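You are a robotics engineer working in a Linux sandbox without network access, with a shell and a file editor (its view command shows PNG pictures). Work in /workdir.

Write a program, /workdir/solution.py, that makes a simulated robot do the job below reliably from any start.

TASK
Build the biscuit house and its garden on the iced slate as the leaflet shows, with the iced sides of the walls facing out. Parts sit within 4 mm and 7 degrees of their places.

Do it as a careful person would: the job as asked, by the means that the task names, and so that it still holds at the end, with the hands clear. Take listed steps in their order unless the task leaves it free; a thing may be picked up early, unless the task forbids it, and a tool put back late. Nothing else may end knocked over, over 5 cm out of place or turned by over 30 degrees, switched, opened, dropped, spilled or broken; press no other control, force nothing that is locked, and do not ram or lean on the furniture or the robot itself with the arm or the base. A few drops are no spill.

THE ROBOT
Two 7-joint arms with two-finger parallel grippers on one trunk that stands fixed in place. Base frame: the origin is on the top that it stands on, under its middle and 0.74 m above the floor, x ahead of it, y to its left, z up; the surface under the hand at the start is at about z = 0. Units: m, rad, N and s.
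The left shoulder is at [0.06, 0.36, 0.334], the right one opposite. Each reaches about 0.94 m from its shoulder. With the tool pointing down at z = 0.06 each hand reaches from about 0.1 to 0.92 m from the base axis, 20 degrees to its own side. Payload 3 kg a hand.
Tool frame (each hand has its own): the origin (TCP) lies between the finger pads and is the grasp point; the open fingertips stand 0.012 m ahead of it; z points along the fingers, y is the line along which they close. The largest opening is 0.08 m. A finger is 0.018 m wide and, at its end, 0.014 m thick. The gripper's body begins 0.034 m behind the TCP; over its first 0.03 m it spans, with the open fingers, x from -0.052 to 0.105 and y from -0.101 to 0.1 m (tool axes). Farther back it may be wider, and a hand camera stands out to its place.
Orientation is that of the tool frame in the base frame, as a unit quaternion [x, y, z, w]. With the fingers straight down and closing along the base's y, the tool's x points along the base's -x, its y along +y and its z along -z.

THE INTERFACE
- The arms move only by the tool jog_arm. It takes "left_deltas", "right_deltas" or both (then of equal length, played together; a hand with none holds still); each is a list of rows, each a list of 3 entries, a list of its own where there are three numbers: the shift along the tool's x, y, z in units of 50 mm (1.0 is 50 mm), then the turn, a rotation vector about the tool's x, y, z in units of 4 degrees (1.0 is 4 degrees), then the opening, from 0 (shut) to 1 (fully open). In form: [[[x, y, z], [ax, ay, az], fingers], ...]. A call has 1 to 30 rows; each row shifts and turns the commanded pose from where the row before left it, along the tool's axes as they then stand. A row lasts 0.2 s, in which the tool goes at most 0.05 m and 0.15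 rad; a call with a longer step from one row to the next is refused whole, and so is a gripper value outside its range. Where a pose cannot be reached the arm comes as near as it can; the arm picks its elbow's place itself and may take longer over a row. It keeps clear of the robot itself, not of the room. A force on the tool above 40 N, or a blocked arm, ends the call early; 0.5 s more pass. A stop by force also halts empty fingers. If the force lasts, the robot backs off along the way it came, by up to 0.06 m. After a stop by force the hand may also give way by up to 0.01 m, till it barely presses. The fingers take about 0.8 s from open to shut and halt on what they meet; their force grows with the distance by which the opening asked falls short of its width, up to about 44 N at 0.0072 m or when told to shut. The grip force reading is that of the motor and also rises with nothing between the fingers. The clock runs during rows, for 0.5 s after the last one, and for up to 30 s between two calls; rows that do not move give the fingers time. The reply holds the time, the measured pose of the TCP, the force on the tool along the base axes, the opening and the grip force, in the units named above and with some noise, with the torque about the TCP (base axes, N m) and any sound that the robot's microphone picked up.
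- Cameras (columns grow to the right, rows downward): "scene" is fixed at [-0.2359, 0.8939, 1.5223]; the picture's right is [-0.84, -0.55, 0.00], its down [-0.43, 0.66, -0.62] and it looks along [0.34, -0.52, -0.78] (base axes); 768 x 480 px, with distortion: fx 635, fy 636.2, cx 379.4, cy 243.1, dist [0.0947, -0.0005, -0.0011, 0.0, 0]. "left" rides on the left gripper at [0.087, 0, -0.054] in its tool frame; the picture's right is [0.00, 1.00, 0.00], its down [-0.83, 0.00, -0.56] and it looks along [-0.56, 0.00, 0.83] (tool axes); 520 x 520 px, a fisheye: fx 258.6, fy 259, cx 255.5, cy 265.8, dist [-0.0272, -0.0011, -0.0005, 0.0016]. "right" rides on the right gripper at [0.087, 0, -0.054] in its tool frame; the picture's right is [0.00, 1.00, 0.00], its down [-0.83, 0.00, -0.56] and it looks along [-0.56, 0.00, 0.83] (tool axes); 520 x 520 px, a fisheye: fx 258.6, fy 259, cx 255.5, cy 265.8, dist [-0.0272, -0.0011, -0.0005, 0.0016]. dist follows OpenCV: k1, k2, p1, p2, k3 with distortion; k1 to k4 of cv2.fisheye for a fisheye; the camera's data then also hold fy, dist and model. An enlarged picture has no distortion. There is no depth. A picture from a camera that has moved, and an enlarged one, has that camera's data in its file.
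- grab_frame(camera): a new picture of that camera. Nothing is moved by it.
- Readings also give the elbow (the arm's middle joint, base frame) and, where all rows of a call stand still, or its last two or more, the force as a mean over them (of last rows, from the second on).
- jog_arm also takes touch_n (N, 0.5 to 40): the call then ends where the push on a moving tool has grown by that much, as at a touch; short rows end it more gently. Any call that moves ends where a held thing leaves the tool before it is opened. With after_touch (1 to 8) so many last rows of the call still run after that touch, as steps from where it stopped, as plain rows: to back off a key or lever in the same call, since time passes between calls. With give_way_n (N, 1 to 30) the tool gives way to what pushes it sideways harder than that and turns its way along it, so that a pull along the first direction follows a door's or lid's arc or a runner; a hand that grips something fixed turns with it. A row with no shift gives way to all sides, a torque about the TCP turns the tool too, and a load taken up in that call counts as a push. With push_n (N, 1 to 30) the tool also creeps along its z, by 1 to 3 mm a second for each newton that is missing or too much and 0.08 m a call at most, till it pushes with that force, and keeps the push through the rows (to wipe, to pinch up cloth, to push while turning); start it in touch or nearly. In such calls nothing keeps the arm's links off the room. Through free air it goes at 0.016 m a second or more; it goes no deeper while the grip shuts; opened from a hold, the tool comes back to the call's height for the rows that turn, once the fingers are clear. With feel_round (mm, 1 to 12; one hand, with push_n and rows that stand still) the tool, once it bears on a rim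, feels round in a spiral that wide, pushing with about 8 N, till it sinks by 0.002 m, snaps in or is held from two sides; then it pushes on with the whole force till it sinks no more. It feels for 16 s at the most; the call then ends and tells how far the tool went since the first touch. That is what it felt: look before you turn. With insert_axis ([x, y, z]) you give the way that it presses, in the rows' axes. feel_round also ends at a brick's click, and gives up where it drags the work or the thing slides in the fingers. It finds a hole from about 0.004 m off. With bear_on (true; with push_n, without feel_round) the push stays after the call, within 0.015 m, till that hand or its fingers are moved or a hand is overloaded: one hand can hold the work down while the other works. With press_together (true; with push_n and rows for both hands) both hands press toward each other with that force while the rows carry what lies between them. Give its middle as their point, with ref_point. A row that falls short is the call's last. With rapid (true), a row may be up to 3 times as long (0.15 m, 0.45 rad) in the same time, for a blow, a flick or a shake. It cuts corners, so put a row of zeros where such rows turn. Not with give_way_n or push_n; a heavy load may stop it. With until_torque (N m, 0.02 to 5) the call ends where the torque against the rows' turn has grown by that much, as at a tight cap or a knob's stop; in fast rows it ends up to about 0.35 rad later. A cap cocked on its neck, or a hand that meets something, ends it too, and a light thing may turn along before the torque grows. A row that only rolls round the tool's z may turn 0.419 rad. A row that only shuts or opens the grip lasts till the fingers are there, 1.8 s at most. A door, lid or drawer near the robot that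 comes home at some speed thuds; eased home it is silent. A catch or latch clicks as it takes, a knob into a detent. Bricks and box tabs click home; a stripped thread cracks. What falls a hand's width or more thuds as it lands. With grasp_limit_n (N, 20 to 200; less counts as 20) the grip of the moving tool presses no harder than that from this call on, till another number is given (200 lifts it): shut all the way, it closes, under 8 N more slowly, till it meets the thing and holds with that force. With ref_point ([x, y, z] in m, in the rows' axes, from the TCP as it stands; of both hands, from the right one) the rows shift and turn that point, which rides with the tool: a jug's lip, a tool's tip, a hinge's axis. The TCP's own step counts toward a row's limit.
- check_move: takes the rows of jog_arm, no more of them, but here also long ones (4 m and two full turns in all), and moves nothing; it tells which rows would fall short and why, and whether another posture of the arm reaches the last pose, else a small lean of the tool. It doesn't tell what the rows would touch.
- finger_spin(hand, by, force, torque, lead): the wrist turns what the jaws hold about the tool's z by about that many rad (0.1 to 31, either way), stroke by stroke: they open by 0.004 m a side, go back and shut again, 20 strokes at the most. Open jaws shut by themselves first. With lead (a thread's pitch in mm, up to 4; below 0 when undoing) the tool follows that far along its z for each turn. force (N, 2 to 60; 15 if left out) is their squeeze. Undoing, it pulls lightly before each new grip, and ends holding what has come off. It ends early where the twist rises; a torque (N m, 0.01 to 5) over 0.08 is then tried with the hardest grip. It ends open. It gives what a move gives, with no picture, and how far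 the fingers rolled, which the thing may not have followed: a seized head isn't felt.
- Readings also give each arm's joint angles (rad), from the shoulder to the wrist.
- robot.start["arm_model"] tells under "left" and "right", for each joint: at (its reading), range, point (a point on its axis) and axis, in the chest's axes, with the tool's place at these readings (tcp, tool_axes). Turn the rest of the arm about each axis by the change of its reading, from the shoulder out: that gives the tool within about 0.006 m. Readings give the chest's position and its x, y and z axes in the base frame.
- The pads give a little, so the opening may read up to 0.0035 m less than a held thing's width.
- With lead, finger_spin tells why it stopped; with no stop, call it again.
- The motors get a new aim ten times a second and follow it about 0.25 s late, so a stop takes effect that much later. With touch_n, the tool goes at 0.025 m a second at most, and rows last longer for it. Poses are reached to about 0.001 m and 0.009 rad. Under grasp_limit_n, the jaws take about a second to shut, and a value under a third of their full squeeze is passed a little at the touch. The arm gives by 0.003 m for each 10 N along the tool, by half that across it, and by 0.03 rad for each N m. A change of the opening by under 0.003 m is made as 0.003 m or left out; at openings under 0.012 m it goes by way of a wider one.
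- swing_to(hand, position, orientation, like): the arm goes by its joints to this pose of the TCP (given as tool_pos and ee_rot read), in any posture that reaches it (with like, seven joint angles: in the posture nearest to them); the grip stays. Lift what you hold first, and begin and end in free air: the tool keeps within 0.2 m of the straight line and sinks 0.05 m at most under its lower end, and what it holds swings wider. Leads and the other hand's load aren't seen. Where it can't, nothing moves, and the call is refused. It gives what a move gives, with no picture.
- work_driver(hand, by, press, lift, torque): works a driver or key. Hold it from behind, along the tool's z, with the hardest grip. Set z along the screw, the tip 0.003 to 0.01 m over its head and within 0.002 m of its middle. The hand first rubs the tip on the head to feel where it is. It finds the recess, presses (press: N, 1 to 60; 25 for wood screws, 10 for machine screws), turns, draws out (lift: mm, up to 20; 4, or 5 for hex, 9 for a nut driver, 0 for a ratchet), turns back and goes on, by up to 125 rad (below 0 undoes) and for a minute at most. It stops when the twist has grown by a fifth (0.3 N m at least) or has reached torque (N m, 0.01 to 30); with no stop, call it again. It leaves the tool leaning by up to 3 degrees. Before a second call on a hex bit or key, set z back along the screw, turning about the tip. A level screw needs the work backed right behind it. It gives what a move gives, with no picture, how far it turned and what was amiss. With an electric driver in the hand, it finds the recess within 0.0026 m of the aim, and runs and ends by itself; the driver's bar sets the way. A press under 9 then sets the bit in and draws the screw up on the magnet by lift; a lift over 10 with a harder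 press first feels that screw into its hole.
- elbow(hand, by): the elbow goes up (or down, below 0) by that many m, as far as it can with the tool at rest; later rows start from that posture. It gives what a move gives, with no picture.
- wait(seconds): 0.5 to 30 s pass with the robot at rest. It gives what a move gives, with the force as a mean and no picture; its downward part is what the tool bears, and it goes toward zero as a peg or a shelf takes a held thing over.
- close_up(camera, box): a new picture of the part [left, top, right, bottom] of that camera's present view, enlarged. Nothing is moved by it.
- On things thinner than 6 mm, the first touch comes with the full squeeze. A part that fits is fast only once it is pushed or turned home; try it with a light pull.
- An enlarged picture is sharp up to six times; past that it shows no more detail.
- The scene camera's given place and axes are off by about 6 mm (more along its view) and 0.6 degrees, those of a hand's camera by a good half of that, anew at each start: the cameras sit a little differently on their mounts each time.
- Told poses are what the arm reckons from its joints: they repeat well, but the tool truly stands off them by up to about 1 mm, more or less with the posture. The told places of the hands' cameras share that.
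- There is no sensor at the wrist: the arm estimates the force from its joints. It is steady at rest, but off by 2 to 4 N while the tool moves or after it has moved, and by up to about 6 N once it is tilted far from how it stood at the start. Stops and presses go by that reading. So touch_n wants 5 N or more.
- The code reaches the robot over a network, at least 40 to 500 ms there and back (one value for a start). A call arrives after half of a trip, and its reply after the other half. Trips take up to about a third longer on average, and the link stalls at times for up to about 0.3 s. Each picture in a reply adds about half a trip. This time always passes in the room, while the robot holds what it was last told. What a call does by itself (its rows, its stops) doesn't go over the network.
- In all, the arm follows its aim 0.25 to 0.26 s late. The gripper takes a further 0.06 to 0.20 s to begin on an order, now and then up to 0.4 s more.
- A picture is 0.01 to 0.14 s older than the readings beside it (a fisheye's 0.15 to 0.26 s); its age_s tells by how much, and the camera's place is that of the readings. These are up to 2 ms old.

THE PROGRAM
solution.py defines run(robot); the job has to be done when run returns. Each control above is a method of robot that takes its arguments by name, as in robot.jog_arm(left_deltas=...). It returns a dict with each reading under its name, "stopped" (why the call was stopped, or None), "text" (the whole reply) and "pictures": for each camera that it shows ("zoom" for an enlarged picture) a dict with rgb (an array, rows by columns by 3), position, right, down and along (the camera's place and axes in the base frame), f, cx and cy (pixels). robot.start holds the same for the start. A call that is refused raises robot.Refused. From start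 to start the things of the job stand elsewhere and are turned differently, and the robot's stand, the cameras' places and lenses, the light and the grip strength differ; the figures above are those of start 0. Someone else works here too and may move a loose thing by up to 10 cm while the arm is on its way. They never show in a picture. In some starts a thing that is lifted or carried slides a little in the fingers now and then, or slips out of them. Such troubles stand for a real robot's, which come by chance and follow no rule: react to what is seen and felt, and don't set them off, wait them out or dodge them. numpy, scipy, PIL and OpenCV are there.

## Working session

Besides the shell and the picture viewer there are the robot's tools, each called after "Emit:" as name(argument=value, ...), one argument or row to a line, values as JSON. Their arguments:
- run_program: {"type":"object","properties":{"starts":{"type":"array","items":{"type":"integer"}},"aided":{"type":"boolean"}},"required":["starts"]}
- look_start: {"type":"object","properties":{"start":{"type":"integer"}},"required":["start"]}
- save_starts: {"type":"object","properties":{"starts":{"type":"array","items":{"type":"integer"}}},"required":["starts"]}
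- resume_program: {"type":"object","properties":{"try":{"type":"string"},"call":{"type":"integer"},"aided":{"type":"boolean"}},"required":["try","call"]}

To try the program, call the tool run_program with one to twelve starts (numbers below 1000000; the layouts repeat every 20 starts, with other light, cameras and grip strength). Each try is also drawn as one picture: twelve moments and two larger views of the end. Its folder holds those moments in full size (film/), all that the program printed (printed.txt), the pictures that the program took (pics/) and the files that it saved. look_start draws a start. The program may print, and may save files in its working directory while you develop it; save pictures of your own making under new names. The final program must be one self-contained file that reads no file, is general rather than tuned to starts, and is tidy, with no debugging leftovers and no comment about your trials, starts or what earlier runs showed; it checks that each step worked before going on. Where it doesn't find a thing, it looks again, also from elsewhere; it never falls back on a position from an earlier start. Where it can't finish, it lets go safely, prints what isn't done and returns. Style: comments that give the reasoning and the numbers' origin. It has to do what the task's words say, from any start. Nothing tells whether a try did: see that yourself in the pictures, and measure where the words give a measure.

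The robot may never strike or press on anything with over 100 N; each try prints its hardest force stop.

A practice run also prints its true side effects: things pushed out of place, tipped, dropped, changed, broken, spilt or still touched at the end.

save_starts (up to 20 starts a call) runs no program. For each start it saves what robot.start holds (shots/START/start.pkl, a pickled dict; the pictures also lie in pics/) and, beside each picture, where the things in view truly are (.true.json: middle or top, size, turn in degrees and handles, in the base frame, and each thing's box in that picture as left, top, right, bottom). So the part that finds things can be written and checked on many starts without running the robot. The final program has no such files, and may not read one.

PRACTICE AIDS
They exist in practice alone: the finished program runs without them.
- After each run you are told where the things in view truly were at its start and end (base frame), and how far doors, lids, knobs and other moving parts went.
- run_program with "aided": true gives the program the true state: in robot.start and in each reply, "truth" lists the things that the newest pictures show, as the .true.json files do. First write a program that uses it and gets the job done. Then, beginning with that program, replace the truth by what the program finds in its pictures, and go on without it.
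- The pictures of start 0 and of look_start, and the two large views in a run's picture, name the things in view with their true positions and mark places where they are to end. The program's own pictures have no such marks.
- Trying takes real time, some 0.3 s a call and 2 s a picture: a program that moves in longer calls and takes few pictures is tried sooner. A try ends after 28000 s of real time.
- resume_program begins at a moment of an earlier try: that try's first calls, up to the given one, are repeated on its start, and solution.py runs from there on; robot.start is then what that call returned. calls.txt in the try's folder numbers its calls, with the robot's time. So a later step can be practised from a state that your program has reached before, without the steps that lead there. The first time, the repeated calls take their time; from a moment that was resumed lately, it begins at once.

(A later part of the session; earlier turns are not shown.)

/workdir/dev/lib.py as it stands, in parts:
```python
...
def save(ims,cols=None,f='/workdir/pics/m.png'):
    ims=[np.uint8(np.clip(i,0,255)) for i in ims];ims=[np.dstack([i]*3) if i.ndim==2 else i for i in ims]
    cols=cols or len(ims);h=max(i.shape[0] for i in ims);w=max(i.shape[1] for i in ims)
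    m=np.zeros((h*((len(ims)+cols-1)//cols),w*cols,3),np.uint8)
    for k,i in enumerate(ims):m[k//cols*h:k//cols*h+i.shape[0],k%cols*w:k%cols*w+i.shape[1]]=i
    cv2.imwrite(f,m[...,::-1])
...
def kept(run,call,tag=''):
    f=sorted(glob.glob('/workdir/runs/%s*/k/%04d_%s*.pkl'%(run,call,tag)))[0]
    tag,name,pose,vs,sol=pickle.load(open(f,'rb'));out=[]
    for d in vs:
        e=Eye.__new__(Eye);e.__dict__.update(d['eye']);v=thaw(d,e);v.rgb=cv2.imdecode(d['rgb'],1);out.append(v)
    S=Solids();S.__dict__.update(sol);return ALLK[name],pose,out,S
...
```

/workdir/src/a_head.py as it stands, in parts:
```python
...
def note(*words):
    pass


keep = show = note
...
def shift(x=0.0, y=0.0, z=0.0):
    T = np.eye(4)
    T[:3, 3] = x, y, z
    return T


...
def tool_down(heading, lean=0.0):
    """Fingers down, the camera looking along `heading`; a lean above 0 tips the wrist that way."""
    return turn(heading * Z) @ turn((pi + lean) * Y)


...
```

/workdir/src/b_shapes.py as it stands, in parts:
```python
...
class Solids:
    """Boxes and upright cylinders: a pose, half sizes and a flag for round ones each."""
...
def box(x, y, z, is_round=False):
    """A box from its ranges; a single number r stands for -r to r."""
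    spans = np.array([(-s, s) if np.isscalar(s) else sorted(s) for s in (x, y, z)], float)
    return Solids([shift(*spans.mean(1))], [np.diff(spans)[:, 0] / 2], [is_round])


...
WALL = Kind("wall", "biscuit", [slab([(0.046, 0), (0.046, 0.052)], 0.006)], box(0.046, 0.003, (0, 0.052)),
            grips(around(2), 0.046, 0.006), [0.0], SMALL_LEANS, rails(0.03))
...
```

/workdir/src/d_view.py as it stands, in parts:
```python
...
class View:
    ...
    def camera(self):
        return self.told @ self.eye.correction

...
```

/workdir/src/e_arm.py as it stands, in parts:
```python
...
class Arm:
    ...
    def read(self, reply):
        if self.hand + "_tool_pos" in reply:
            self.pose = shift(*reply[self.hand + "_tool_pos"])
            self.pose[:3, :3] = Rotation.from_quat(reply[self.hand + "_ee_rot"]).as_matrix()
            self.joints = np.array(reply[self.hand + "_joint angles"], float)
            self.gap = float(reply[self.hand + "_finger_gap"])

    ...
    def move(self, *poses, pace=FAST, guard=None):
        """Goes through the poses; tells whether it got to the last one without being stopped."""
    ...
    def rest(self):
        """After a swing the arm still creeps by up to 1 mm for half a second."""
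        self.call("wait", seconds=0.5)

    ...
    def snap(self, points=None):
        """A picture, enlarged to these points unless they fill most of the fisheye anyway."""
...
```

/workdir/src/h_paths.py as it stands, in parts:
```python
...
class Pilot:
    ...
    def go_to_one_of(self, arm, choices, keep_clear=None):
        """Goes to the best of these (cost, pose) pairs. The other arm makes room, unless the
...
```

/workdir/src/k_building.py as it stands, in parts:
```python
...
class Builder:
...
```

```bash
cd /workdir; cat src/k_building.py dev/hooks.py dev/mk.sh dev/lib.py
```

```text
# ---------------------------------------------------------------- building

TOLERANCE = 0.0032, radians(5.5)    # the task's 4 mm and 7 degrees, less what measuring may be off by
SEATED = 0.002, radians(3.5)        # a part is let go only this near the end of its way
# After a jam the aim is varied by about half the play of a groove, along the slate's axes.
RETRIES = [(0, 0), (0, 0), (0.0007, 0.0007), (-0.0007, -0.0007), (0.0007, -0.0007), (-0.0007, 0.0007)]


def deviation(kind, pose, goal):
    """How far a part's middle is from where it should be, and by what angle it is turned from that."""
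    length = norm(apply(pose, kind.middle) - apply(goal, kind.middle))
    if kind.is_round:
        return length, math.acos(min(1.0, pose[:3, 2] @ goal[:3, 2]))
    return length, min(apart(pose, goal @ turn(angle * Z))[1] for angle in kind.turns)


def is_within(errors, limits):
    return all(error < limit for error, limit in zip(errors, limits))


class Builder:
    def __init__(self, robot):
        by_hand = {}
        for hand in HANDS:
            by_hand[hand] = Arm(hand, robot, by_hand)
        self.arms = list(by_hand.values())
        self.scene = Scene(self.arms)
        self.pilot = Pilot(self.scene)
        self.lookout = Lookout(self.arms, self.pilot)
        self.steps = leaflet()

    def open_places(self):
        return [place for step in self.steps for place in step if not place.part]

    def build(self):
        views = [view for arm in self.arms for view in self.lookout.calibrate(arm)]
        self.lookout.survey([place.kind for place in self.open_places()], views)
        while self.open_places():
            self.fill(self.open_places()[0])

    def plan(self, part, place):
        return plan_move(self.pilot, self.arms, part, [self.scene.slate @ pose for pose in place.way])

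    def fill(self, place):
        """Brings a part to this place, looking and trying again where a step fails."""
        for _ in range(6):
            try:
                parts = [part for part in self.scene.parts if part.kind is place.kind and not part.place]
                if not parts:
                    raise Trouble("no %s was found" % place.kind.name)
                plans = [(plan, part) for part in parts if (plan := self.plan(part, place))]
                if not plans:
                    self.stage(parts[0], place)
                    continue
                plan, part = min(plans, key=lambda choice: choice[0].cost)
                note("PLAN", part.kind.name, plan.arm.hand, round(plan.cost, 2), show(plan.grasp))
                if self.take(plan, part):
                    self.put(plan, place)
                    self.check(plan.arm, part, place)
                    return
            except Trouble as trouble:
                print("Trouble with the %s: %s." % (place.kind.name, trouble))
                note("TROUBLE", trouble)
                self.recover()
        raise Trouble("the %s could not be put in its place" % place.kind.name)

    def recover(self):
        for arm in self.arms:
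            if arm.load:
                raise Trouble("still holding")
        self.lookout.survey([place.kind for place in self.open_places()])

    def stage(self, part, place):
        """Moves a part that no one grasp can bring to its place to a free spot from which one can."""
        scene, kind, start = self.scene, part.kind, part.pose
        lowest = apply(start, kind.mesh.points)[:, 2].min()
        stances_ = [np.eye(4)] + [turn(a * Z) @ shift(*-start[:3, 3]) @ raised(start, start[2, 3] - lowest)
                                  for a in around(6) if kind.is_round and not part.is_upright]
        for spot, stance in itertools.product(scene.free_spots(part)[:4], stances_):
            stop = Place(kind, inv(scene.slate) @ shift(*spot) @ stance, 0.003, 0.001)
            plan = self.plan(part, stop)
            part.rest_at(scene.slate @ stop.pose)
            leads_on, part.pose = plan and self.plan(part, place), start
            if leads_on:
                note("STAGE", kind.name, plan.arm.hand, round(plan.cost, 2), spot, show(plan.grasp))
                if self.take(plan, part):
                    self.put(plan, stop)
                    part.rest_at(part.pose)
                return
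        raise Trouble("no grasp suits it")

    def take(self, plan, part):
        """Takes the part and lifts it. Gives False if it lies so differently that the plan is void."""
        arm, planned = plan.arm, part.pose
        if not self.pilot.visit(arm, plan.taking):
            raise Trouble("the way to it is blocked")
        top = arm.pose
        arm.opening = plan.width + 2 * FINGER_ROOM
        arm.move(backed_off(part.pose @ plan.grasp, APPROACH))
        if not self.lookout.confirm(arm, part):
            raise Trouble("it is no longer where it was seen")
        tool = part.pose @ plan.grasp
        if not is_within(apart(tool, planned @ plan.grasp), (0.006, radians(6))) \
                or np.isinf(crowding([tool], arm.opening - 0.002, self.scene.solids(without=part), part.solids)):
            return False
        arm.move(backed_off(tool, 0.025))
        arm.settle(backed_off(tool, 0.025), 0.0006)
        if not arm.move(tool, pace=SLOW, guard=GUARD) and apart(arm.pose, tool)[0] > 0.002:
            arm.move(backed_off(arm.pose, APPROACH))
            raise Trouble("the hand met something on its way down")
        arm.set_fingers(0)
        note(" grip", round(arm.gap, 4), plan.width, show(inv(tool) @ arm.pose))
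        if not 0.8 * plan.width - 0.003 < arm.gap < plan.width + 0.004:
            self.let_go(arm, plan.width + 2 * FINGER_ROOM)
            raise Trouble("the fingers closed to %.0f mm" % (1000 * arm.gap))
        arm.load, arm.grasp, arm.held_gap = part, inv(part.pose) @ arm.pose, arm.gap
        self.scene.parts.remove(part)
        arm.move(raised(arm.pose, 0.02), pace=SLOW)
        self.feel(arm)
        arm.move(raised(arm.pose, top[2, 3] - arm.pose[2, 3]))
        self.feel(arm)
        return True

    def feel(self, arm):
        """Fingers that have closed further than a turned star would let them have lost their part."""
        if arm.gap < 0.5 * arm.held_gap:
            arm.load = None
            raise Trouble("it slipped out of the fingers")

    def let_go(self, arm, opening):
        arm.set_fingers(max(opening, 0.016))
        arm.load = None
        arm.move(backed_off(arm.pose, 0.025), pace=SLOW)
        arm.move(backed_off(arm.pose, APPROACH - 0.025))

    def put(self, plan, place):
        """Carries the part to its place, lowers it along the place's way and lets it go there."""
        arm, part, scene = plan.arm, plan.arm.load, self.scene
        kind = part.kind
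        planned = arm.kinematics.forward(plan.putting[-1])[0][0]

        def tool_at(pose):
            return min((scene.slate @ pose @ turn(angle * Z) @ arm.grasp for angle in kind.turns),
                       key=lambda tool: apart(tool, planned)[1])

        if not self.pilot.visit(arm, plan.putting):
            raise Trouble("the way to its place is blocked")
        self.feel(arm)
        self.lookout.post_watcher(arm, Part(kind, scene.slate @ place.pose), plan.putting)
        self.feel(arm)
        self.lookout.gauge(arm)
        *upper, hover, mouth, end = place.way
        arm.move(backed_off(tool_at(place.way[0]), 0.015))
        for pose in upper:
            arm.move(tool_at(pose), pace=SLOW, guard=GUARD)
        for offset in RETRIES:
            for _ in range(3):
                arm.move(tool_at(hover), pace=SLOW, guard=GUARD)
                self.feel(arm)
                views = self.lookout.gauge(arm)
                if is_within(apart(arm.pose, tool_at(hover)), (0.002, radians(2))):
                    break
            aim = shift(*offset) @ self.stick_offset(place, views)
            arm.move(tool_at(aim @ mouth), pace=SLOW, guard=GUARD)
            arm.settle(tool_at(aim @ mouth))
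            arm.move(tool_at(aim @ blend(mouth, end, min(1, 0.010 / apart(mouth, end)[0]))), tool_at(end),
                     pace=CREEP, guard=GUARD)
            self.feel(arm)
            self.lookout.gauge(arm)
            errors = deviation(kind, part.pose, scene.slate @ end)
            note(" seated", kind.name, show(inv(scene.slate @ end) @ part.pose), np.round(errors, 4))
            if is_within(errors, SEATED):
                part.pose = raised(part.pose, (place.pose - end)[2, 3])
                scene.parts.append(part)
                return self.let_go(arm, arm.gap + 2 * RELEASE_ROOM + 0.002)
            arm.move(raised(arm.pose, mouth[2, 3] - (inv(scene.slate) @ part.pose)[2, 3]), pace=SLOW)
        raise Trouble("it does not go into its place")

    def stick_offset(self, place, views):
        """For a part of the tree: how far the stick's top leans off the socket, in the slate's frame."""
        sticks = [part for part in self.scene.parts if part.place and part.kind is STICK]
        if not sticks or norm(place.pose[:2, 3] - SOCKET) > 0.001:
            return np.eye(4)
        stick, holder = sticks[0], next(arm for arm in self.arms if arm.load)
        solids = self.scene.part_solids(stick) + holder.load.solids + SLATE_SOLIDS.at(self.scene.slate)
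        upright = self.scene.slate @ stick.place.pose
        pose, agreed = refine(STICK, upright, views, [0.0003, 0.0003, 0.0003, 0.03, 0.03, 1e-6], solids,
                              frame=upright @ shift(z=0.006), reach=0.004)
        keep("stick", STICK, pose, views, solids)
        top = apply(inv(upright) @ pose, (STICK_TOP - ICING_TOP) * Z)
        note(" stick", round(agreed, 2), (1000 * top).round(1))
        return shift(*top[:2])

    def check(self, arm, part, place):
        if not self.lookout.inspect(arm, part):
            raise Trouble("it did not stay in its place")
        errors = deviation(part.kind, part.pose, self.scene.slate @ place.pose)
        note(" DONE", part.kind.name, show(inv(self.scene.slate @ place.pose) @ part.pose), np.round(errors, 4))
        place.part, part.place = part, place

    def finish(self):
        for arm in self.arms:
            self.pilot.rise(arm)


def run(robot):
    builder = Builder(robot)
    try:
        builder.build()
    except Trouble as trouble:
        print("Stopped: %s." % trouble)
    builder.finish()
    if builder.open_places():
        print("Not done: " + ", ".join(place.kind.name for place in builder.open_places()))


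# ---- development hooks
import pickle,time,traceback,os
np.set_printoptions(precision=4,suppress=True,linewidth=200)
LOG=open('log.txt','w');CALLS=[0];T0=time.time();KEPT=[0]
os.makedirs('k',exist_ok=True)
def note(*w): print('%4d'%CALLS[0],*w,file=LOG,flush=True)
def show(T): return '['+' '.join('%.1f'%v for v in np.r_[T[:3,3]*1000,np.degrees(rotvec_of(T))])+']'
def freeze(v): return {k:x for k,x in v.__dict__.items() if k not in('open_pixels','colour_odds')}|{'lens':v.lens.__dict__,'eye':{k:x for k,x in v.eye.__dict__.items() if k!='lens'},'robot_bodies':v.robot_bodies.__dict__,'rgb':cv2.imencode('.png',v.rgb)[1]}
def keep(tag,kind,pose,views,solids):
    pickle.dump((tag,kind.name,pose,[freeze(v) for v in views],solids.__dict__),open('k/%04d_%s_%s.pkl'%(CALLS[0],tag,kind.name.replace(' ','')),'wb'))
_call=Arm.call
def call(self,control,**a):
    CALLS[0]+=1
    r=_call(self,control,**a)
    if r.get('stopped'): note('   STOP',control,self.hand,r['stopped'],'F',r.get(self.hand+'_ft_force'),'gap',self.gap)
    t=r['text'].lower()
    if 'sound' in t or 'thud' in t or 'click' in t or 'crack' in t: note('   SOUND',r['text'][-300:].replace('\n',' | '))
    return r
Arm.call=call
_read=Scene.read_bench
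def read_bench(self,views):
    keep('survey',WALL,self.slate,views,self.part_solids());_read(self,views)
Scene.read_bench=read_bench
_run=run
def run(robot):
    try:_run(robot)
    except Exception: note(traceback.format_exc());print(traceback.format_exc()[-600:])
    note('END real',round(time.time()-T0),'cpu',round(time.process_time()))
cd /workdir && cat src/*.py dev/hooks.py $1 > solution.py && python -c "import ast;ast.parse(open('solution.py').read())" && python -m pyflakes solution.py 2>/dev/null | grep -v redefinition | head
import glob,pickle,json,os,sys,time,types
import numpy as np
np.set_printoptions(precision=4,suppress=True,linewidth=170)
for _f in sorted(glob.glob('/workdir/src/*.py')): exec(compile(open(_f).read(),_f,'exec'),globals())
def start_of(n): return pickle.load(open(f'/workdir/shots/{n%20}/start.pkl','rb'))
def truth(n):
    al={}
    for f in glob.glob(f'/workdir/shots/{n%20}/pics/*.true.json'):
        for x in json.load(open(f))['things']: al[(x['name'],tuple(x['centre']))]=x
    return list(al.values())
def thaw(d,eye):
    v=View.__new__(View);v.__dict__.update(d);l=Lens.__new__(Lens);l.__dict__.update(d['lens']);v.lens=l
    b=Solids();b.__dict__.update(d['robot_bodies']);v.robot_bodies=b;v.eye=eye;return v
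def load_survey(d):
    eyes={};out=[]
    for h,t,v in pickle.load(open(d+'/views.pkl','rb')):
        if h not in eyes:
            e=Eye.__new__(Eye);e.mount=inv(v['tool'])@v['told'];e.correction=np.eye(4);e.white=np.ones(3,np.float32);eyes[h]=e
        w=thaw(v,eyes[h]);w.lens.centre=w.lens.centre+(0 if w.lens.bend is None else np.array(FISHEYE_OFFSET));w.tag=t;w.hand=h;out.append(w)
    return out,eyes
SURVEYS=sorted(glob.glob('/workdir/runs/009_start*')+glob.glob('/workdir/runs/010_start*'))
def num(d): return int(d.split('start')[-1].split('_')[0].split('/')[0])
def save(ims,cols=None,f='/workdir/pics/m.png'):
    ims=[np.uint8(np.clip(i,0,255)) for i in ims];ims=[np.dstack([i]*3) if i.ndim==2 else i for i in ims]
    cols=cols or len(ims);h=max(i.shape[0] for i in ims);w=max(i.shape[1] for i in ims)
    m=np.zeros((h*((len(ims)+cols-1)//cols),w*cols,3),np.uint8)
    for k,i in enumerate(ims):m[k//cols*h:k//cols*h+i.shape[0],k%cols*w:k%cols*w+i.shape[1]]=i
    cv2.imwrite(f,m[...,::-1])
def six(T): return np.r_[T[:3,3]*1000,np.degrees(rotvec_of(T))].round(2)
KINDS={'door gable':DOOR_GABLE,'round window gable':WINDOW_GABLE,'biscuit wall':WALL,'biscuit roof':ROOF,'wafer roll':ROLL,'chocolate stick':STICK,'large star biscuit':STARS[0],'medium star biscuit':STARS[1],'small star biscuit':STARS[2],'tiny star biscuit':STARS[3],'meringue tip':TIP,'sugar snowman':SNOWMAN,'biscuit fence':FENCE}
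def true_parts(n):
    out=[]
    for x in truth(n):
        if x['name'] in KINDS:
            k=KINDS[x['name']];y=radians(x['yaw']+(90 if k is ROLL else 0));z=x['centre'][2]-x['size'][2]/2
            out.append((k,planar(*x['centre'][:2],z,y),x))
    return out
def calibrated(d):
    f=d+'/cal.pkl';vs,eyes=load_survey(d)
    if not os.path.exists(f):
        r={}
        for h in HANDS:
            mine=[v for v in vs if v.hand==h]
            s=calibrate(eyes[h],[v for v in mine if v.tag in('mid','calz','b0','b1','b3')],spot_slate(mine[0]));r[h]=(eyes[h].correction,s)
        pickle.dump(r,open(f,'wb'))
    r=pickle.load(open(f,'rb'))
    for h in HANDS:
        eyes[h].correction=r[h][0];g=np.array([(x,y,ICING_TOP) for x in np.arange(.03,.06,.004) for y in np.arange(-.03,.08,.004)])
        eyes[h].white=white_of([v for v in vs if v.hand==h and v.tag=='calz'],r[h][1])
    return vs,eyes,r['left'][1]
def mask(v,k,T):
    m=np.zeros(v.rgb.shape[:2],np.uint8)
    for f in k.mesh.faces: cv2.fillPoly(m,[np.int32(v.project(apply(T,f))*8)],1,shift=3)
    return m

PAL={'biscuit':(200,80,0),'wafer':(255,255,0),'chocolate':(120,0,200),'green':(0,220,0),'meringue':(0,255,255),'sugar':(255,255,255),'red':(255,0,0),'board':(110,110,110),'table':(60,60,60)}
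def classes(v): return sum(v.likeness(k)[...,None]*np.float32(c) for k,c in PAL.items())

def overlay(v,k,T,size=260,solids=Solids(),rad=None):
    c=v.project(apply(T,k.middle));r=(rad or k.radius*1.25)/v.pixel_size(apply(T,k.middle));sc=size/(2*r)
    M=np.float32([[sc,0,size/2-sc*c[0]],[0,sc,size/2-sc*c[1]]]);im=cv2.warpAffine(v.rgb,M,(size,size),flags=cv2.INTER_CUBIC)
    m=match_part(k,T,v,.0007,solids);P=outline(k,T,v)[0]
    for p in v.project(apply(T,P)): cv2.circle(im,tuple(np.int32((M@np.r_[p,1])*8).tolist()),6,(0,0,255),-1,shift=3)
    for p,e in zip(m.pixels,m.misses(T)): cv2.circle(im,tuple(np.int32((M@np.r_[p,1])*8).tolist()),6,(0,255,0) if abs(e)<2.5 else (255,0,0),-1,shift=3)
    return im[::-1,::-1].copy()

class FakeRobot:
    def __init__(s,n): s.start=start_of(n)
def true_scene(n):
    T={x['name']:x for x in truth(n)};sc=Scene([])
    g=T['door gable'];s=T['chocolate stick'];sl=T['iced slate']
    G=planar(*g['centre'][:2],0,radians(g['yaw']+90));S=planar(*s['centre'][:2],0,radians(s['yaw']+90))
    sc.boards=[G@shift(-.036,-.052),S@shift(-.1,.095)];sc.slate=planar(*sl['centre'][:2],0,radians(sl['yaw']))
    sc.room=furniture(max(b[0,3] for b in sc.boards)+.14,-.58 if g['centre'][1]<.33 else -.53 if n==15 else -.48)+box(1.2,1.2,(-.1,0))
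    for k,P,x in true_parts(n):
        if k is ROOF:P[2,3]=.018
        if k is TIP and x['tilt']>45:P=shift(*x['centre'])@turn(-1.02*Z)@ALONG_X@shift(*-k.middle)
        sc.parts.append(Part(k,P));sc.racks+=k.rack.at(P)
    have=[p.kind for p in sc.parts]
    for k,P in((TIP,S@shift(-.09,0,.01)),(SNOWMAN,G@shift(-.135,-.13,.01)),(STARS[3],S@shift(-.18,0,.01))):
        if k not in have and sc.part_solids().distance(P[:3,3]+.005*Z)>.02:sc.parts.append(Part(k,P))
    return sc

ALLK={k.name:k for k in KINDS.values()}
def kept(run,call,tag=''):
    f=sorted(glob.glob('/workdir/runs/%s*/k/%04d_%s*.pkl'%(run,call,tag)))[0]
    tag,name,pose,vs,sol=pickle.load(open(f,'rb'));out=[]
    for d in vs:
        e=Eye.__new__(Eye);e.__dict__.update(d['eye']);v=thaw(d,e);v.rgb=cv2.imdecode(d['rgb'],1);out.append(v)
    S=Solids();S.__dict__.update(sol);return ALLK[name],pose,out,S
def dots(im,M,px,col,r=6):
    for p in px:
        if abs(p).max()<3000: cv2.circle(im,tuple(np.int32((M@np.r_[p,1])*8).tolist()),r,col,-1,shift=3)
def rect(half,z,mid=(0,0),n=40):
    t=np.linspace(-1,1,n);o=np.ones(n);return np.c_[np.r_[np.c_[t,o],np.c_[t,-o],np.c_[o,t],np.c_[-o,t]]*half+mid,np.full(4*n,z)]
def crop(v,c,rad,size):
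    p=v.project(c);r=rad/v.pixel_size(c);sc=size/(2*r);M=np.float32([[sc,0,size/2-sc*p[0]],[0,sc,size/2-sc*p[1]]])
    return cv2.warpAffine(v.rgb,M,(size,size),flags=cv2.INTER_CUBIC),M
def ov(run,call,tag='',size=520,rad=None):
    k,T,vs,S=kept(run,call,tag);return [overlay(v,k,T,size,S,rad) for v in vs]
```

```bash
cd /workdir; ls runs/011_start3 | head -20; sed -n '284,312p' runs/011_start3/calls.txt | cut -c1-260; grep -v ' fit ' runs/011_start3/log.txt | tail -40 | cut -c1-220
```

```text
calls.txt
film
film.png
k
log.txt
pics
printed.txt
solution.py
284 412.8 s jog_arm
285 413.9 s jog_arm
286 414.0 s close_up
287 414.4 s grab_frame
288 418.6 s jog_arm
289 421.5 s swing_to
290 422.9 s swing_to
291 424.0 s swing_to
292 426.5 s swing_to
293 429.0 s swing_to
294 430.7 s jog_arm
295 430.8 s close_up
296 432.3 s jog_arm
297 433.1 s jog_arm
298 434.0 s jog_arm
299 434.8 s jog_arm
300 435.7 s jog_arm
301 437.8 s jog_arm
302 439.8 s jog_arm
303 441.6 s jog_arm
304 443.7 s jog_arm
305 448.9 s swing_to
306 451.3 s jog_arm
307 453.1 s swing_to
308 455.6 s swing_to
309 460.1 s swing_to
310 461.3 s wait
311 461.4 s close_up
312 461.8 s grab_frame
 253   slate 0.75 [0.2 1.0 0.0 0.0 0.0 0.0]
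 254  remeasure wall 0.35 0.81 [0.3 1.8 -0.6 0.2 -0.1 -0.0]
 254  DONE wall [1.1 1.4 -0.2 -0.0 0.1 -0.0] [0.0019 0.0027]
 254 PLAN wall right 0.19 [0.0 -0.0 49.5 -180.0 0.0 0.0]
 259  confirm wall 0.86 0.98 [-0.5 -1.1 0.3 0.2 0.2 0.3]
 262  grip 0.0056 0.007 [0.2 0.1 -0.0 -0.2 -0.3 0.0]
 268   slate 0.76 [0.3 0.8 -0.5 -0.1 -0.1 -0.0]
 269   held [(281, 281, np.float64(1.0)), (75, 126, np.float64(0.54)), (136, 136, np.float64(0.99))] [-1.0, -0.3, -0.2, 0.0, -0.1, 0.0, 0.1, 0.4, 0.3, 0.2, 0.0, -0.6]
 273   slate 0.8 [1.5 0.3 0.1 -0.0 0.1 -0.0]
 274   held [(136, 161, np.float64(0.84)), (43, 61, np.float64(0.67)), (88, 108, np.float64(0.81))] [-1.5, -0.3, 0.4, 0.0, -0.0, 0.1, 0.8, 0.1, 0.3, 1.1, 0.6, 1.2]
 281   slate 0.77 [1.9 0.3 -0.8 0.0 0.0 -0.1]
 282   held [(103, 104, np.float64(0.99)), (52, 58, np.float64(0.69)), (21, 21, np.float64(1.0))] [-2.3, -0.5, -0.0, -0.0, -0.0, 0.1, 0.4, -0.6, 1.2, -0.2, -1.2, -0.6]
 282  seated wall [-0.5 0.6 -0.5 -0.0 1.1 0.5] [0.0008 0.0205]
 286   slate 0.79 [1.8 0.6 0.6 0.0 0.0 -0.0]
 287  remeasure wall 0.47 0.9 [-0.2 -0.2 0.4 0.7 -0.7 -0.3]
 287  DONE wall [-0.7 0.4 -0.0 0.6 0.4 0.2] [0.0005 0.0133]
 287 PLAN roof left 0.2 [0.0 -0.0 20.5 166.3 68.9 -0.0]
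 290    STOP swing_to right stopped (right hand): the arm was blocked; the commanded pose is now the measured one F [-0.1, 0.7, -0.8] gap 0.0156
 291    STOP swing_to right stopped (right hand): the arm was blocked; the commanded pose is now the measured one F [0.1, 1.7, -0.2] gap 0.0156
 295  confirm roof 0.69 1.0 [0.1 -1.2 -0.0 0.3 0.4 -0.0]
 302  grip 0.016 0.018 [-0.2 -0.3 -0.5 0.1 -0.0 -0.1]
 307    STOP swing_to right stopped (right hand): the arm was blocked; the commanded pose is now the measured one F [-0.3, 1.5, -0.4] gap 0.08
 311   slate 0.65 [0.2 -1.8 0.1 0.2 0.0 -0.0]
 312   held [(124, 142, np.float64(0.87)), (103, 170, np.float64(0.57)), (101, 161, np.float64(0.5))] [-0.4, 2.3, 0.7, -0.1, -0.1, -0.0, -1.6, 0.8, 0.9, -0.6, -0.2, 1.0]
 312   held [(123, 142, np.float64(0.86)), (107, 169, np.float64(0.6)), (103, 162, np.float64(0.5))] [-0.2, 2.3, 0.6, -0.0, -0.1, -0.0, -3.7, 0.1, 3.3, -1.0, 0.3, 1.0]
 315   slate 0.7 [0.2 -2.1 -0.6 0.1 -0.1 0.1]
 316   held [(55, 84, np.float64(0.64)), (108, 171, np.float64(0.62)), (132, 142, np.float64(0.9))] [-2.1, 1.8, 0.9, 0.0, -0.1, 0.1, -1.6, 0.8, 2.2, 2.3, -1.7, 0.4]
 318   slate 0.72 [2.2 -1.7 -0.8 0.0 0.0 -0.0]
 319   held [(49, 86, np.float64(0.56)), (116, 171, np.float64(0.66)), (135, 144, np.float64(0.93))] [-1.9, 1.4, 1.0, 0.1, -0.0, 0.2, -0.2, 0.5, -0.1, 0.6, -0.2, 0.2]
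 326   slate 0.72 [1.9 -1.2 -0.9 -0.0 0.0 -0.2]
 327   held [(45, 76, np.float64(0.59)), (97, 155, np.float64(0.6)), (134, 137, np.float64(0.94))] [-2.1, 1.4, 0.8, 0.1, -0.1, 0.1, -0.5, 0.1, 0.5, -0.4, -0.0, -0.3]
 327  seated roof [-0.7 -0.1 -0.4 0.0 -0.2 0.3] [0.0008 0.006 ]
 331   slate 0.7 [2.0 -1.6 -0.8 -0.1 0.1 -0.1]
 332  remeasure roof 0.18 0.66 [1.5 1.2 -1.6 -0.1 -0.2 -0.6]
 332  DONE roof [0.6 1.2 -2.1 -0.1 -0.5 -0.3] [0.0025 0.01  ]
 332 PLAN roof right 0.15 [0.0 0.0 20.5 127.3 127.3 -0.0]
 338  confirm roof 0.79 1.0 [0.3 0.1 1.5 0.3 0.1 0.0]
 345  grip 0.0164 0.018 [0.0 -0.5 0.6 -0.0 0.2 0.2]
 350 TROUBLE the left hand finds no place to watch from
 350 END real 855 cpu 90
```

```bash
cd /workdir; ls runs/011_start3/film; python - <<'E'
from PIL import Image
import glob
f=sorted(glob.glob('runs/011_start3/film/*.png'))
print(Image.open(f[0]).size)
E
```

```text
00_0s.png
01_23s.png
02_47s.png
03_71s.png
04_125s.png
05_156s.png
06_184s.png
07_229s.png
08_284s.png
09_353s.png
10_436s.png
11_520s.png
(640, 400)
```

View /workdir/runs/011_start3/film.png

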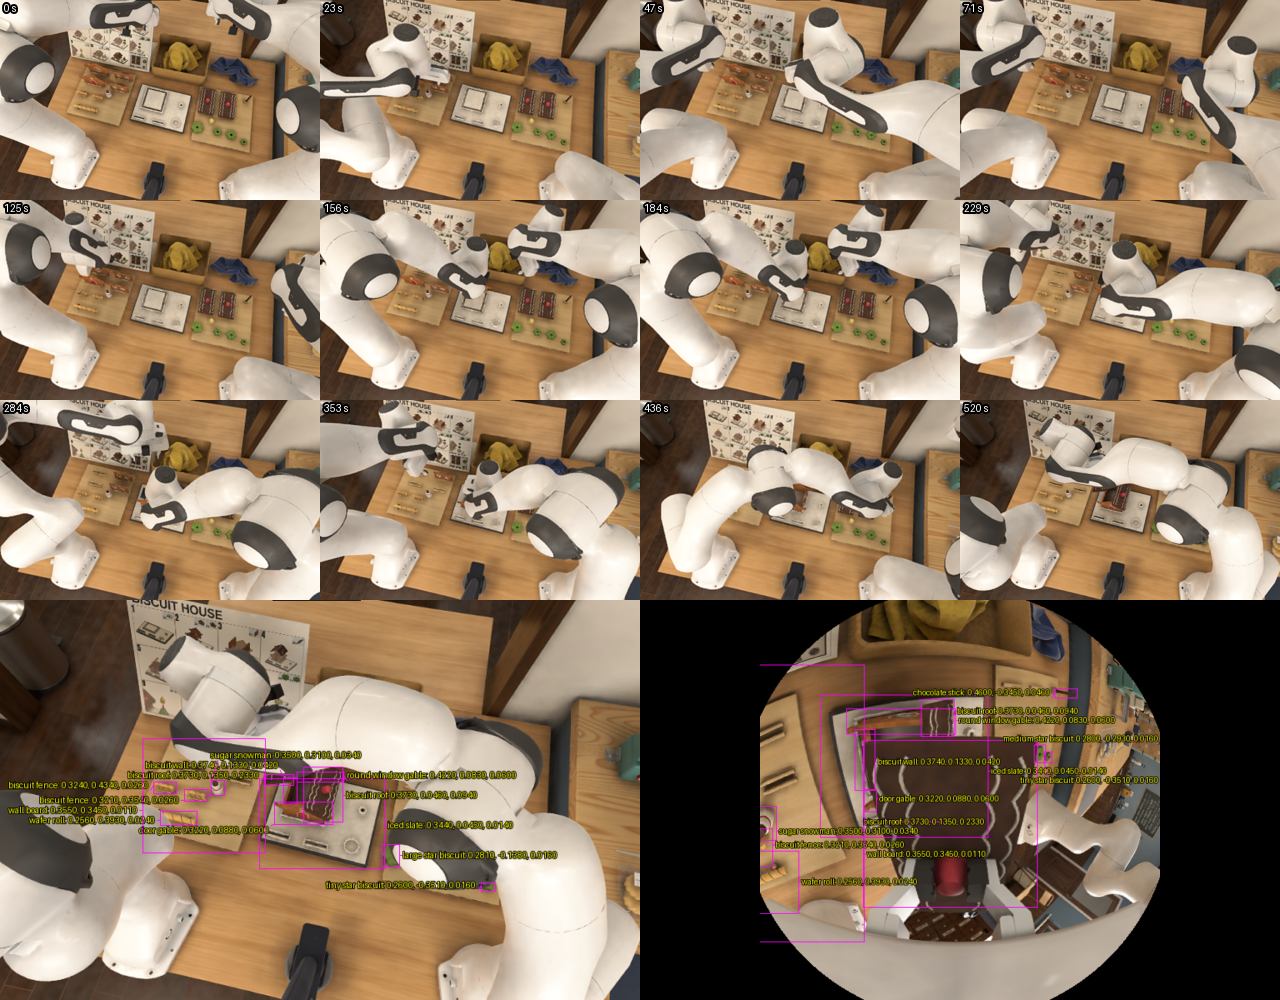

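```bash
cd /workdir; cp solution.py dev/sol011.py; cat > solution.py <<'E'
import numpy as np, pickle
def run(robot):
    s=robot.start
    print(s['text'])
    for c in ('scene','right','left'):
        r=robot.grab_frame(camera=c)
    print(robot.wait(seconds=1)['text'])
E
```

```text
(no output)
```

Emit:
resume_program(
  try="011_start3",
  call=290,
)

```text
start 3: the program ran to its end; ended at 425 s after 4 calls; force stops 0; side effects: none; picture: runs/012_start3/film.png
truly, at the start (base frame, m): iced slate middle [0.344, 0.045, 0.014], turned -92.0 degrees; door gable middle [0.393, 0.395, 0.054], turned -92.0 degrees; biscuit wall middle [0.388, 0.267, 0.036], turned -92.0 degrees; biscuit roof middle [0.42, -0.165, 0.031], turned -90.0 degrees; biscuit fence middle [0.324, 0.434, 0.026], turned -92.0 degrees; round window gable middle [0.458, 0.393, 0.054], turned -92.0 degrees; biscuit wall middle [0.453, 0.264, 0.036], turned -92.0 degrees; biscuit roof middle [0.42, -0.26, 0.031], turned -90.0 degrees; biscuit fence middle [0.321, 0.354, 0.026], turned -92.0 degrees; wafer roll middle [0.256, 0.394, 0.024], turned -2.0 degrees; sugar snowman middle [0.35, 0.31, 0.034], turned -4.0 degrees; chocolate stick middle [0.46, -0.345, 0.046], turned -90.0 degrees; large star biscuit middle [0.281, -0.138, 0.016], turned -73.0 degrees; medium star biscuit middle [0.28, -0.293, 0.016], turned -90.0 degrees; small star biscuit middle [0.28, -0.232, 0.016], turned -90.0 degrees; tiny star biscuit middle [0.26, -0.351, 0.016], turned -147.0 degrees
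truly, at the end (base frame, m): iced slate middle [0.344, 0.045, 0.014], turned -92.0 degrees; door gable middle [0.322, 0.088, 0.06], turned -93.0 degrees; biscuit wall middle [0.37, 0.04, 0.042], turned -2.0 degrees; biscuit roof middle [0.42, -0.165, 0.031], turned -90.0 degrees; biscuit fence middle [0.324, 0.434, 0.026], turned -92.0 degrees; round window gable middle [0.422, 0.083, 0.06], turned 87.0 degrees; biscuit wall middle [0.374, 0.133, 0.042], turned 178.0 degrees; biscuit roof middle [0.42, -0.26, 0.031], turned -90.0 degrees; biscuit fence middle [0.321, 0.354, 0.026], turned -92.0 degrees; wafer roll middle [0.256, 0.393, 0.024], turned -2.0 degrees; sugar snowman middle [0.35, 0.31, 0.034], turned -4.0 degrees; chocolate stick middle [0.46, -0.345, 0.046], turned -90.0 degrees; large star biscuit middle [0.281, -0.138, 0.016], turned -73.0 degrees; medium star biscuit middle [0.28, -0.293, 0.016], turned -90.0 degrees; small star biscuit middle [0.28, -0.232, 0.016], turned -90.0 degrees; tiny star biscuit middle [0.26, -0.351, 0.016], turned -147.0 degrees
clock: 422.9
left_tool_pos: [0.4152, 0.3773, 0.2168]
left_ee_rot: [0.756, 0.636, -0.119, 0.099]
left_ft_force: [-0.5, 3.1, -0.2]
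left_moment: [-0.4, -0.01, -0.14]
left_finger_gap: 0.08
left_finger_force: 0.0
left_joint angles: [-0.103, -0.342, -0.056, 2.751, 0.361, 0.871, -2.152]
left_elbow: [0.031, 0.3619, 0.6589]
right_tool_pos: [0.5097, -0.4832, 0.396]
right_ee_rot: [0.158, 0.986, -0.048, 0.009]
right_ft_force: [-0.1, 0.7, -0.8]
right_moment: [-0.2, -0.02, -0.09]
right_finger_gap: 0.0156
right_finger_force: 0.1
right_joint angles: [-0.133, -0.304, -0.089, 2.238, -0.131, 1.185, 0.145]
right_elbow: [0.0431, -0.3651, 0.6599]
the right wrist leant on something, up to 223 N
chest position: [-0.0, -0.0001, 0.334]
chest axes: [[1.0, -0.0002, -0.0001], [0.0002, 1.0, -0.0001], [0.0001, 0.0001, 1.0]]
stops so far: 1
stopped (right hand): the arm was blocked; the commanded pose is now the measured one
clock: 425.2
left_tool_pos: [0.4155, 0.3763, 0.2169]
left_ee_rot: [0.756, 0.636, -0.119, 0.099]
left_ft_force: [-1.1, 3.0, -0.6]
left_mean force: [-1.28, 2.9, -0.81]
left_moment: [-0.44, 0.05, -0.1]
left_finger_gap: 0.08
left_finger_force: 0.1
left_joint angles: [-0.101, -0.342, -0.054, 2.751, 0.363, 0.869, -2.15]
left_elbow: [0.0321, 0.3621, 0.6588]
right_tool_pos: [0.5096, -0.4832, 0.396]
right_ee_rot: [0.158, 0.986, -0.048, 0.009]
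right_ft_force: [-0.1, 0.7, -0.8]
right_mean force: [-0.06, 0.7, -0.8]
right_moment: [-0.21, -0.02, -0.09]
right_finger_gap: 0.0156
right_finger_force: 0.0
right_joint angles: [-0.134, -0.304, -0.089, 2.239, -0.133, 1.185, 0.147]
right_elbow: [0.0431, -0.3651, 0.6599]
the right wrist leant on something, up to 8 N
chest position: [-0.0, -0.0001, 0.334]
chest axes: [[1.0, 0.0, 0.0], [0.0, 1.0, -0.0001], [0.0, 0.0001, 1.0]]
stops so far: 1
```

```bash
cd /workdir; ls runs/012_start3/pics; python - <<'E'
from PIL import Image
import glob
f=sorted(glob.glob('runs/012_start3/pics/*.png'))
ims=[Image.open(x) for x in f][-3:]
m=Image.new('RGB',(1300,1000));m.paste(ims[0],(0,0));m.paste(ims[1],(780,0));m.paste(ims[2],(0,480));m.save('pics/m.png');print(f)
E
```

```text
330_scene.json
330_scene.png
331_right.json
331_right.png
332_left.json
332_left.png
['runs/012_start3/pics/330_scene.png', 'runs/012_start3/pics/331_right.png', 'runs/012_start3/pics/332_left.png']
```

View /workdir/pics/m.png

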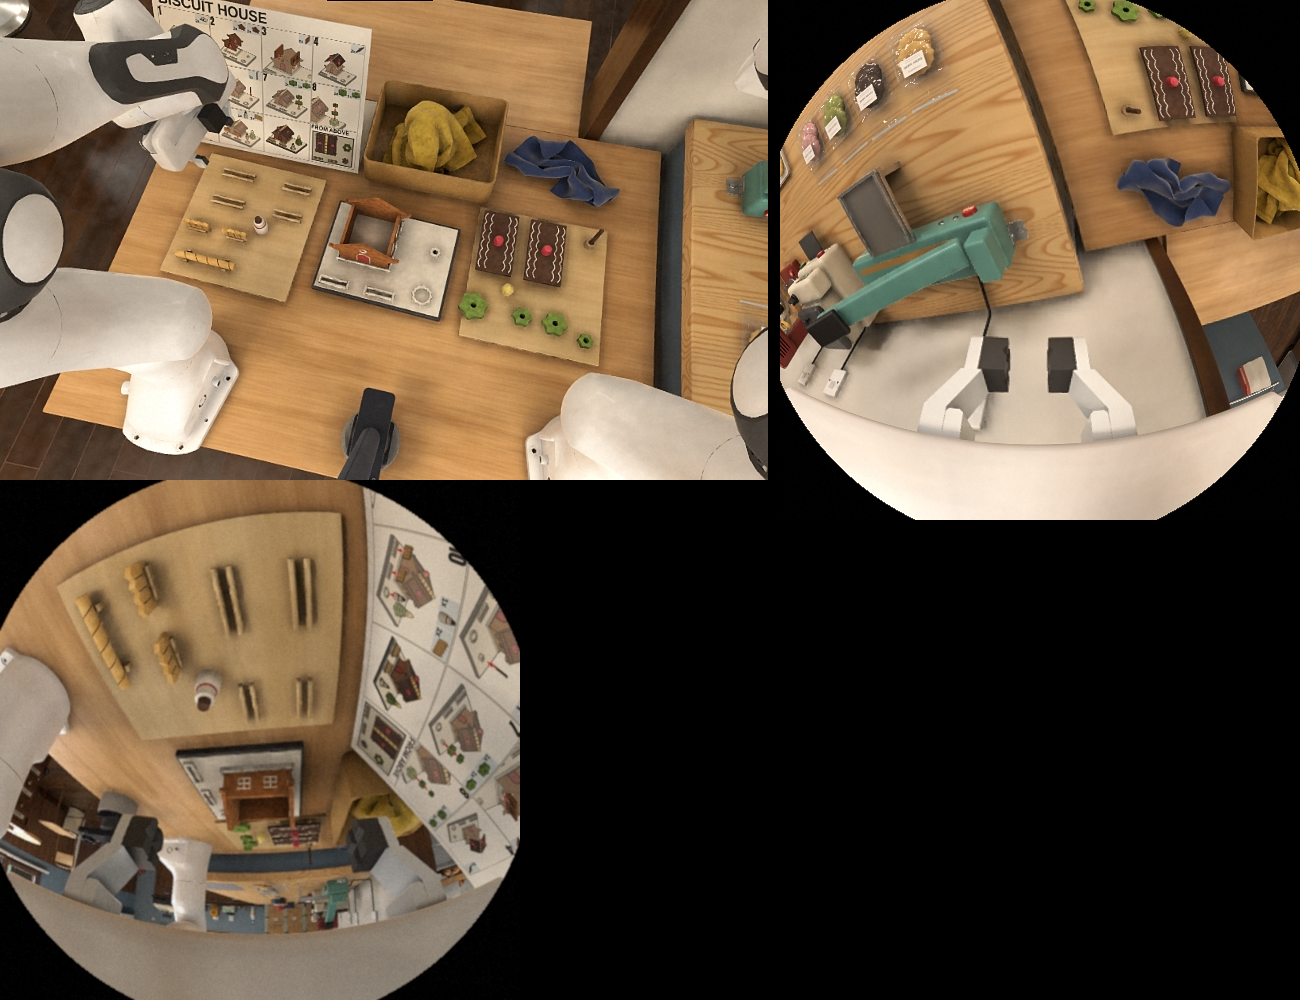

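```bash
cd /workdir; cat > dev/e8.py <<'E'
def run(robot):
    b=Builder(robot);L,R=b.arms;vs=[]
    b.scene.room+=box((.3,1.2),(-1.2,-.3),(.55,2))
    def at(arm,p,h,lean):
        T=shift(*p)@tool_down(radians(h),radians(lean))
        ok=b.pilot.go_to_one_of(arm,[(0,T)]);note(arm.hand,p,h,lean,ok)
        if ok: arm.rest();vs.append(arm.snap())
    R.move(shift(-.17,0,0)@R.pose)
    at(R,(.25,-.42,.30),0,0)
    for p,h,l in [((.40,-.05,.42),-80,-65),((.60,.05,.42),-100,-65),((.30,-.05,.55),-60,-65),((.45,.2,.45),-10,-65),((.45,.35,.45),70,-65)]:
        at(L,p,h,l)
    keep('up',WALL,np.eye(4),vs,Solids())
E
sh dev/mk.sh dev/e8.py
```

```text
(no output)
```

Emit:
run_program(
  starts=[3],
)

```text
start 3: the program ran to its end; ended at 32 s after 17 calls; force stops 0; side effects: none; picture: runs/013_start3/film.png
truly, at the start (base frame, m): iced slate middle [0.344, 0.045, 0.014], turned -92.0 degrees; door gable middle [0.393, 0.395, 0.054], turned -92.0 degrees; biscuit wall middle [0.388, 0.267, 0.036], turned -92.0 degrees; biscuit roof middle [0.42, -0.165, 0.031], turned -90.0 degrees; biscuit fence middle [0.324, 0.434, 0.026], turned -92.0 degrees; round window gable middle [0.458, 0.393, 0.054], turned -92.0 degrees; biscuit wall middle [0.453, 0.264, 0.036], turned -92.0 degrees; biscuit roof middle [0.42, -0.26, 0.031], turned -90.0 degrees; biscuit fence middle [0.321, 0.354, 0.026], turned -92.0 degrees; wafer roll middle [0.256, 0.394, 0.024], turned -2.0 degrees; sugar snowman middle [0.35, 0.31, 0.034], turned -4.0 degrees; chocolate stick middle [0.46, -0.345, 0.046], turned -90.0 degrees; large star biscuit middle [0.281, -0.138, 0.016], turned -73.0 degrees; medium star biscuit middle [0.28, -0.293, 0.016], turned -90.0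 degrees; small star biscuit middle [0.28, -0.232, 0.016], turned -90.0 degrees; tiny star biscuit middle [0.26, -0.351, 0.016], turned -147.0 degrees
truly, at the end (base frame, m): iced slate middle [0.344, 0.045, 0.014], turned -92.0 degrees; door gable middle [0.393, 0.395, 0.054], turned -92.0 degrees; biscuit wall middle [0.388, 0.267, 0.036], turned -92.0 degrees; biscuit roof middle [0.42, -0.165, 0.031], turned -90.0 degrees; biscuit fence middle [0.324, 0.434, 0.026], turned -92.0 degrees; round window gable middle [0.458, 0.393, 0.054], turned -92.0 degrees; biscuit wall middle [0.453, 0.264, 0.036], turned -92.0 degrees; biscuit roof middle [0.42, -0.26, 0.031], turned -90.0 degrees; biscuit fence middle [0.321, 0.354, 0.026], turned -92.0 degrees; wafer roll middle [0.256, 0.394, 0.024], turned -2.0 degrees; sugar snowman middle [0.35, 0.31, 0.034], turned -4.0 degrees; chocolate stick middle [0.46, -0.345, 0.046], turned -90.0 degrees; large star biscuit middle [0.281, -0.138, 0.016], turned -73.0 degrees; medium star biscuit middle [0.28, -0.293, 0.016], turned -90.0 degrees; small star biscuit middle [0.28, -0.232, 0.016], turned -90.0 degrees; tiny star biscuit middle [0.26, -0.351, 0.016], turned -147.0 degrees
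```

```bash
cd /workdir; cat runs/013_start3/log.txt; cat > dev/t30.py <<'E'
exec(open('/workdir/dev/lib.py').read())
k,T,vs,S=kept('013',17,'up')
for v in vs: print(v.position, v.camera[:3,2])
save([v.rgb[::-1,::-1] for v in vs],3)
E
ls runs/013_start3/k; python dev/t30.py
```

```text
   1 right (0.25, -0.42, 0.3) 0 0 False
   1 no route right
   1 no route right
   2 refused it found no way there; nothing moved
   2 no route right
   2 no route right
   3 refused it found no way there; nothing moved
   3 left (0.4, -0.05, 0.42) -80 -65 False
   5 left (0.6, 0.05, 0.42) -100 -65 True
   7 no route right
   7 no route right
   9 left (0.3, -0.05, 0.55) -60 -65 True
  12 left (0.45, 0.2, 0.45) -10 -65 True
  15 left (0.45, 0.35, 0.45) 70 -65 True
0017_up_wall.pkl
[0.6148 0.1338 0.365 ] [-0.1699 -0.9728  0.1576]
[0.2579 0.0235 0.4955] [ 0.4945 -0.8549  0.1569]
[0.3669 0.2149 0.3951] [ 0.9721 -0.1732  0.1582]
[0.4206 0.2709 0.3952] [0.3395 0.9268 0.1604]
```

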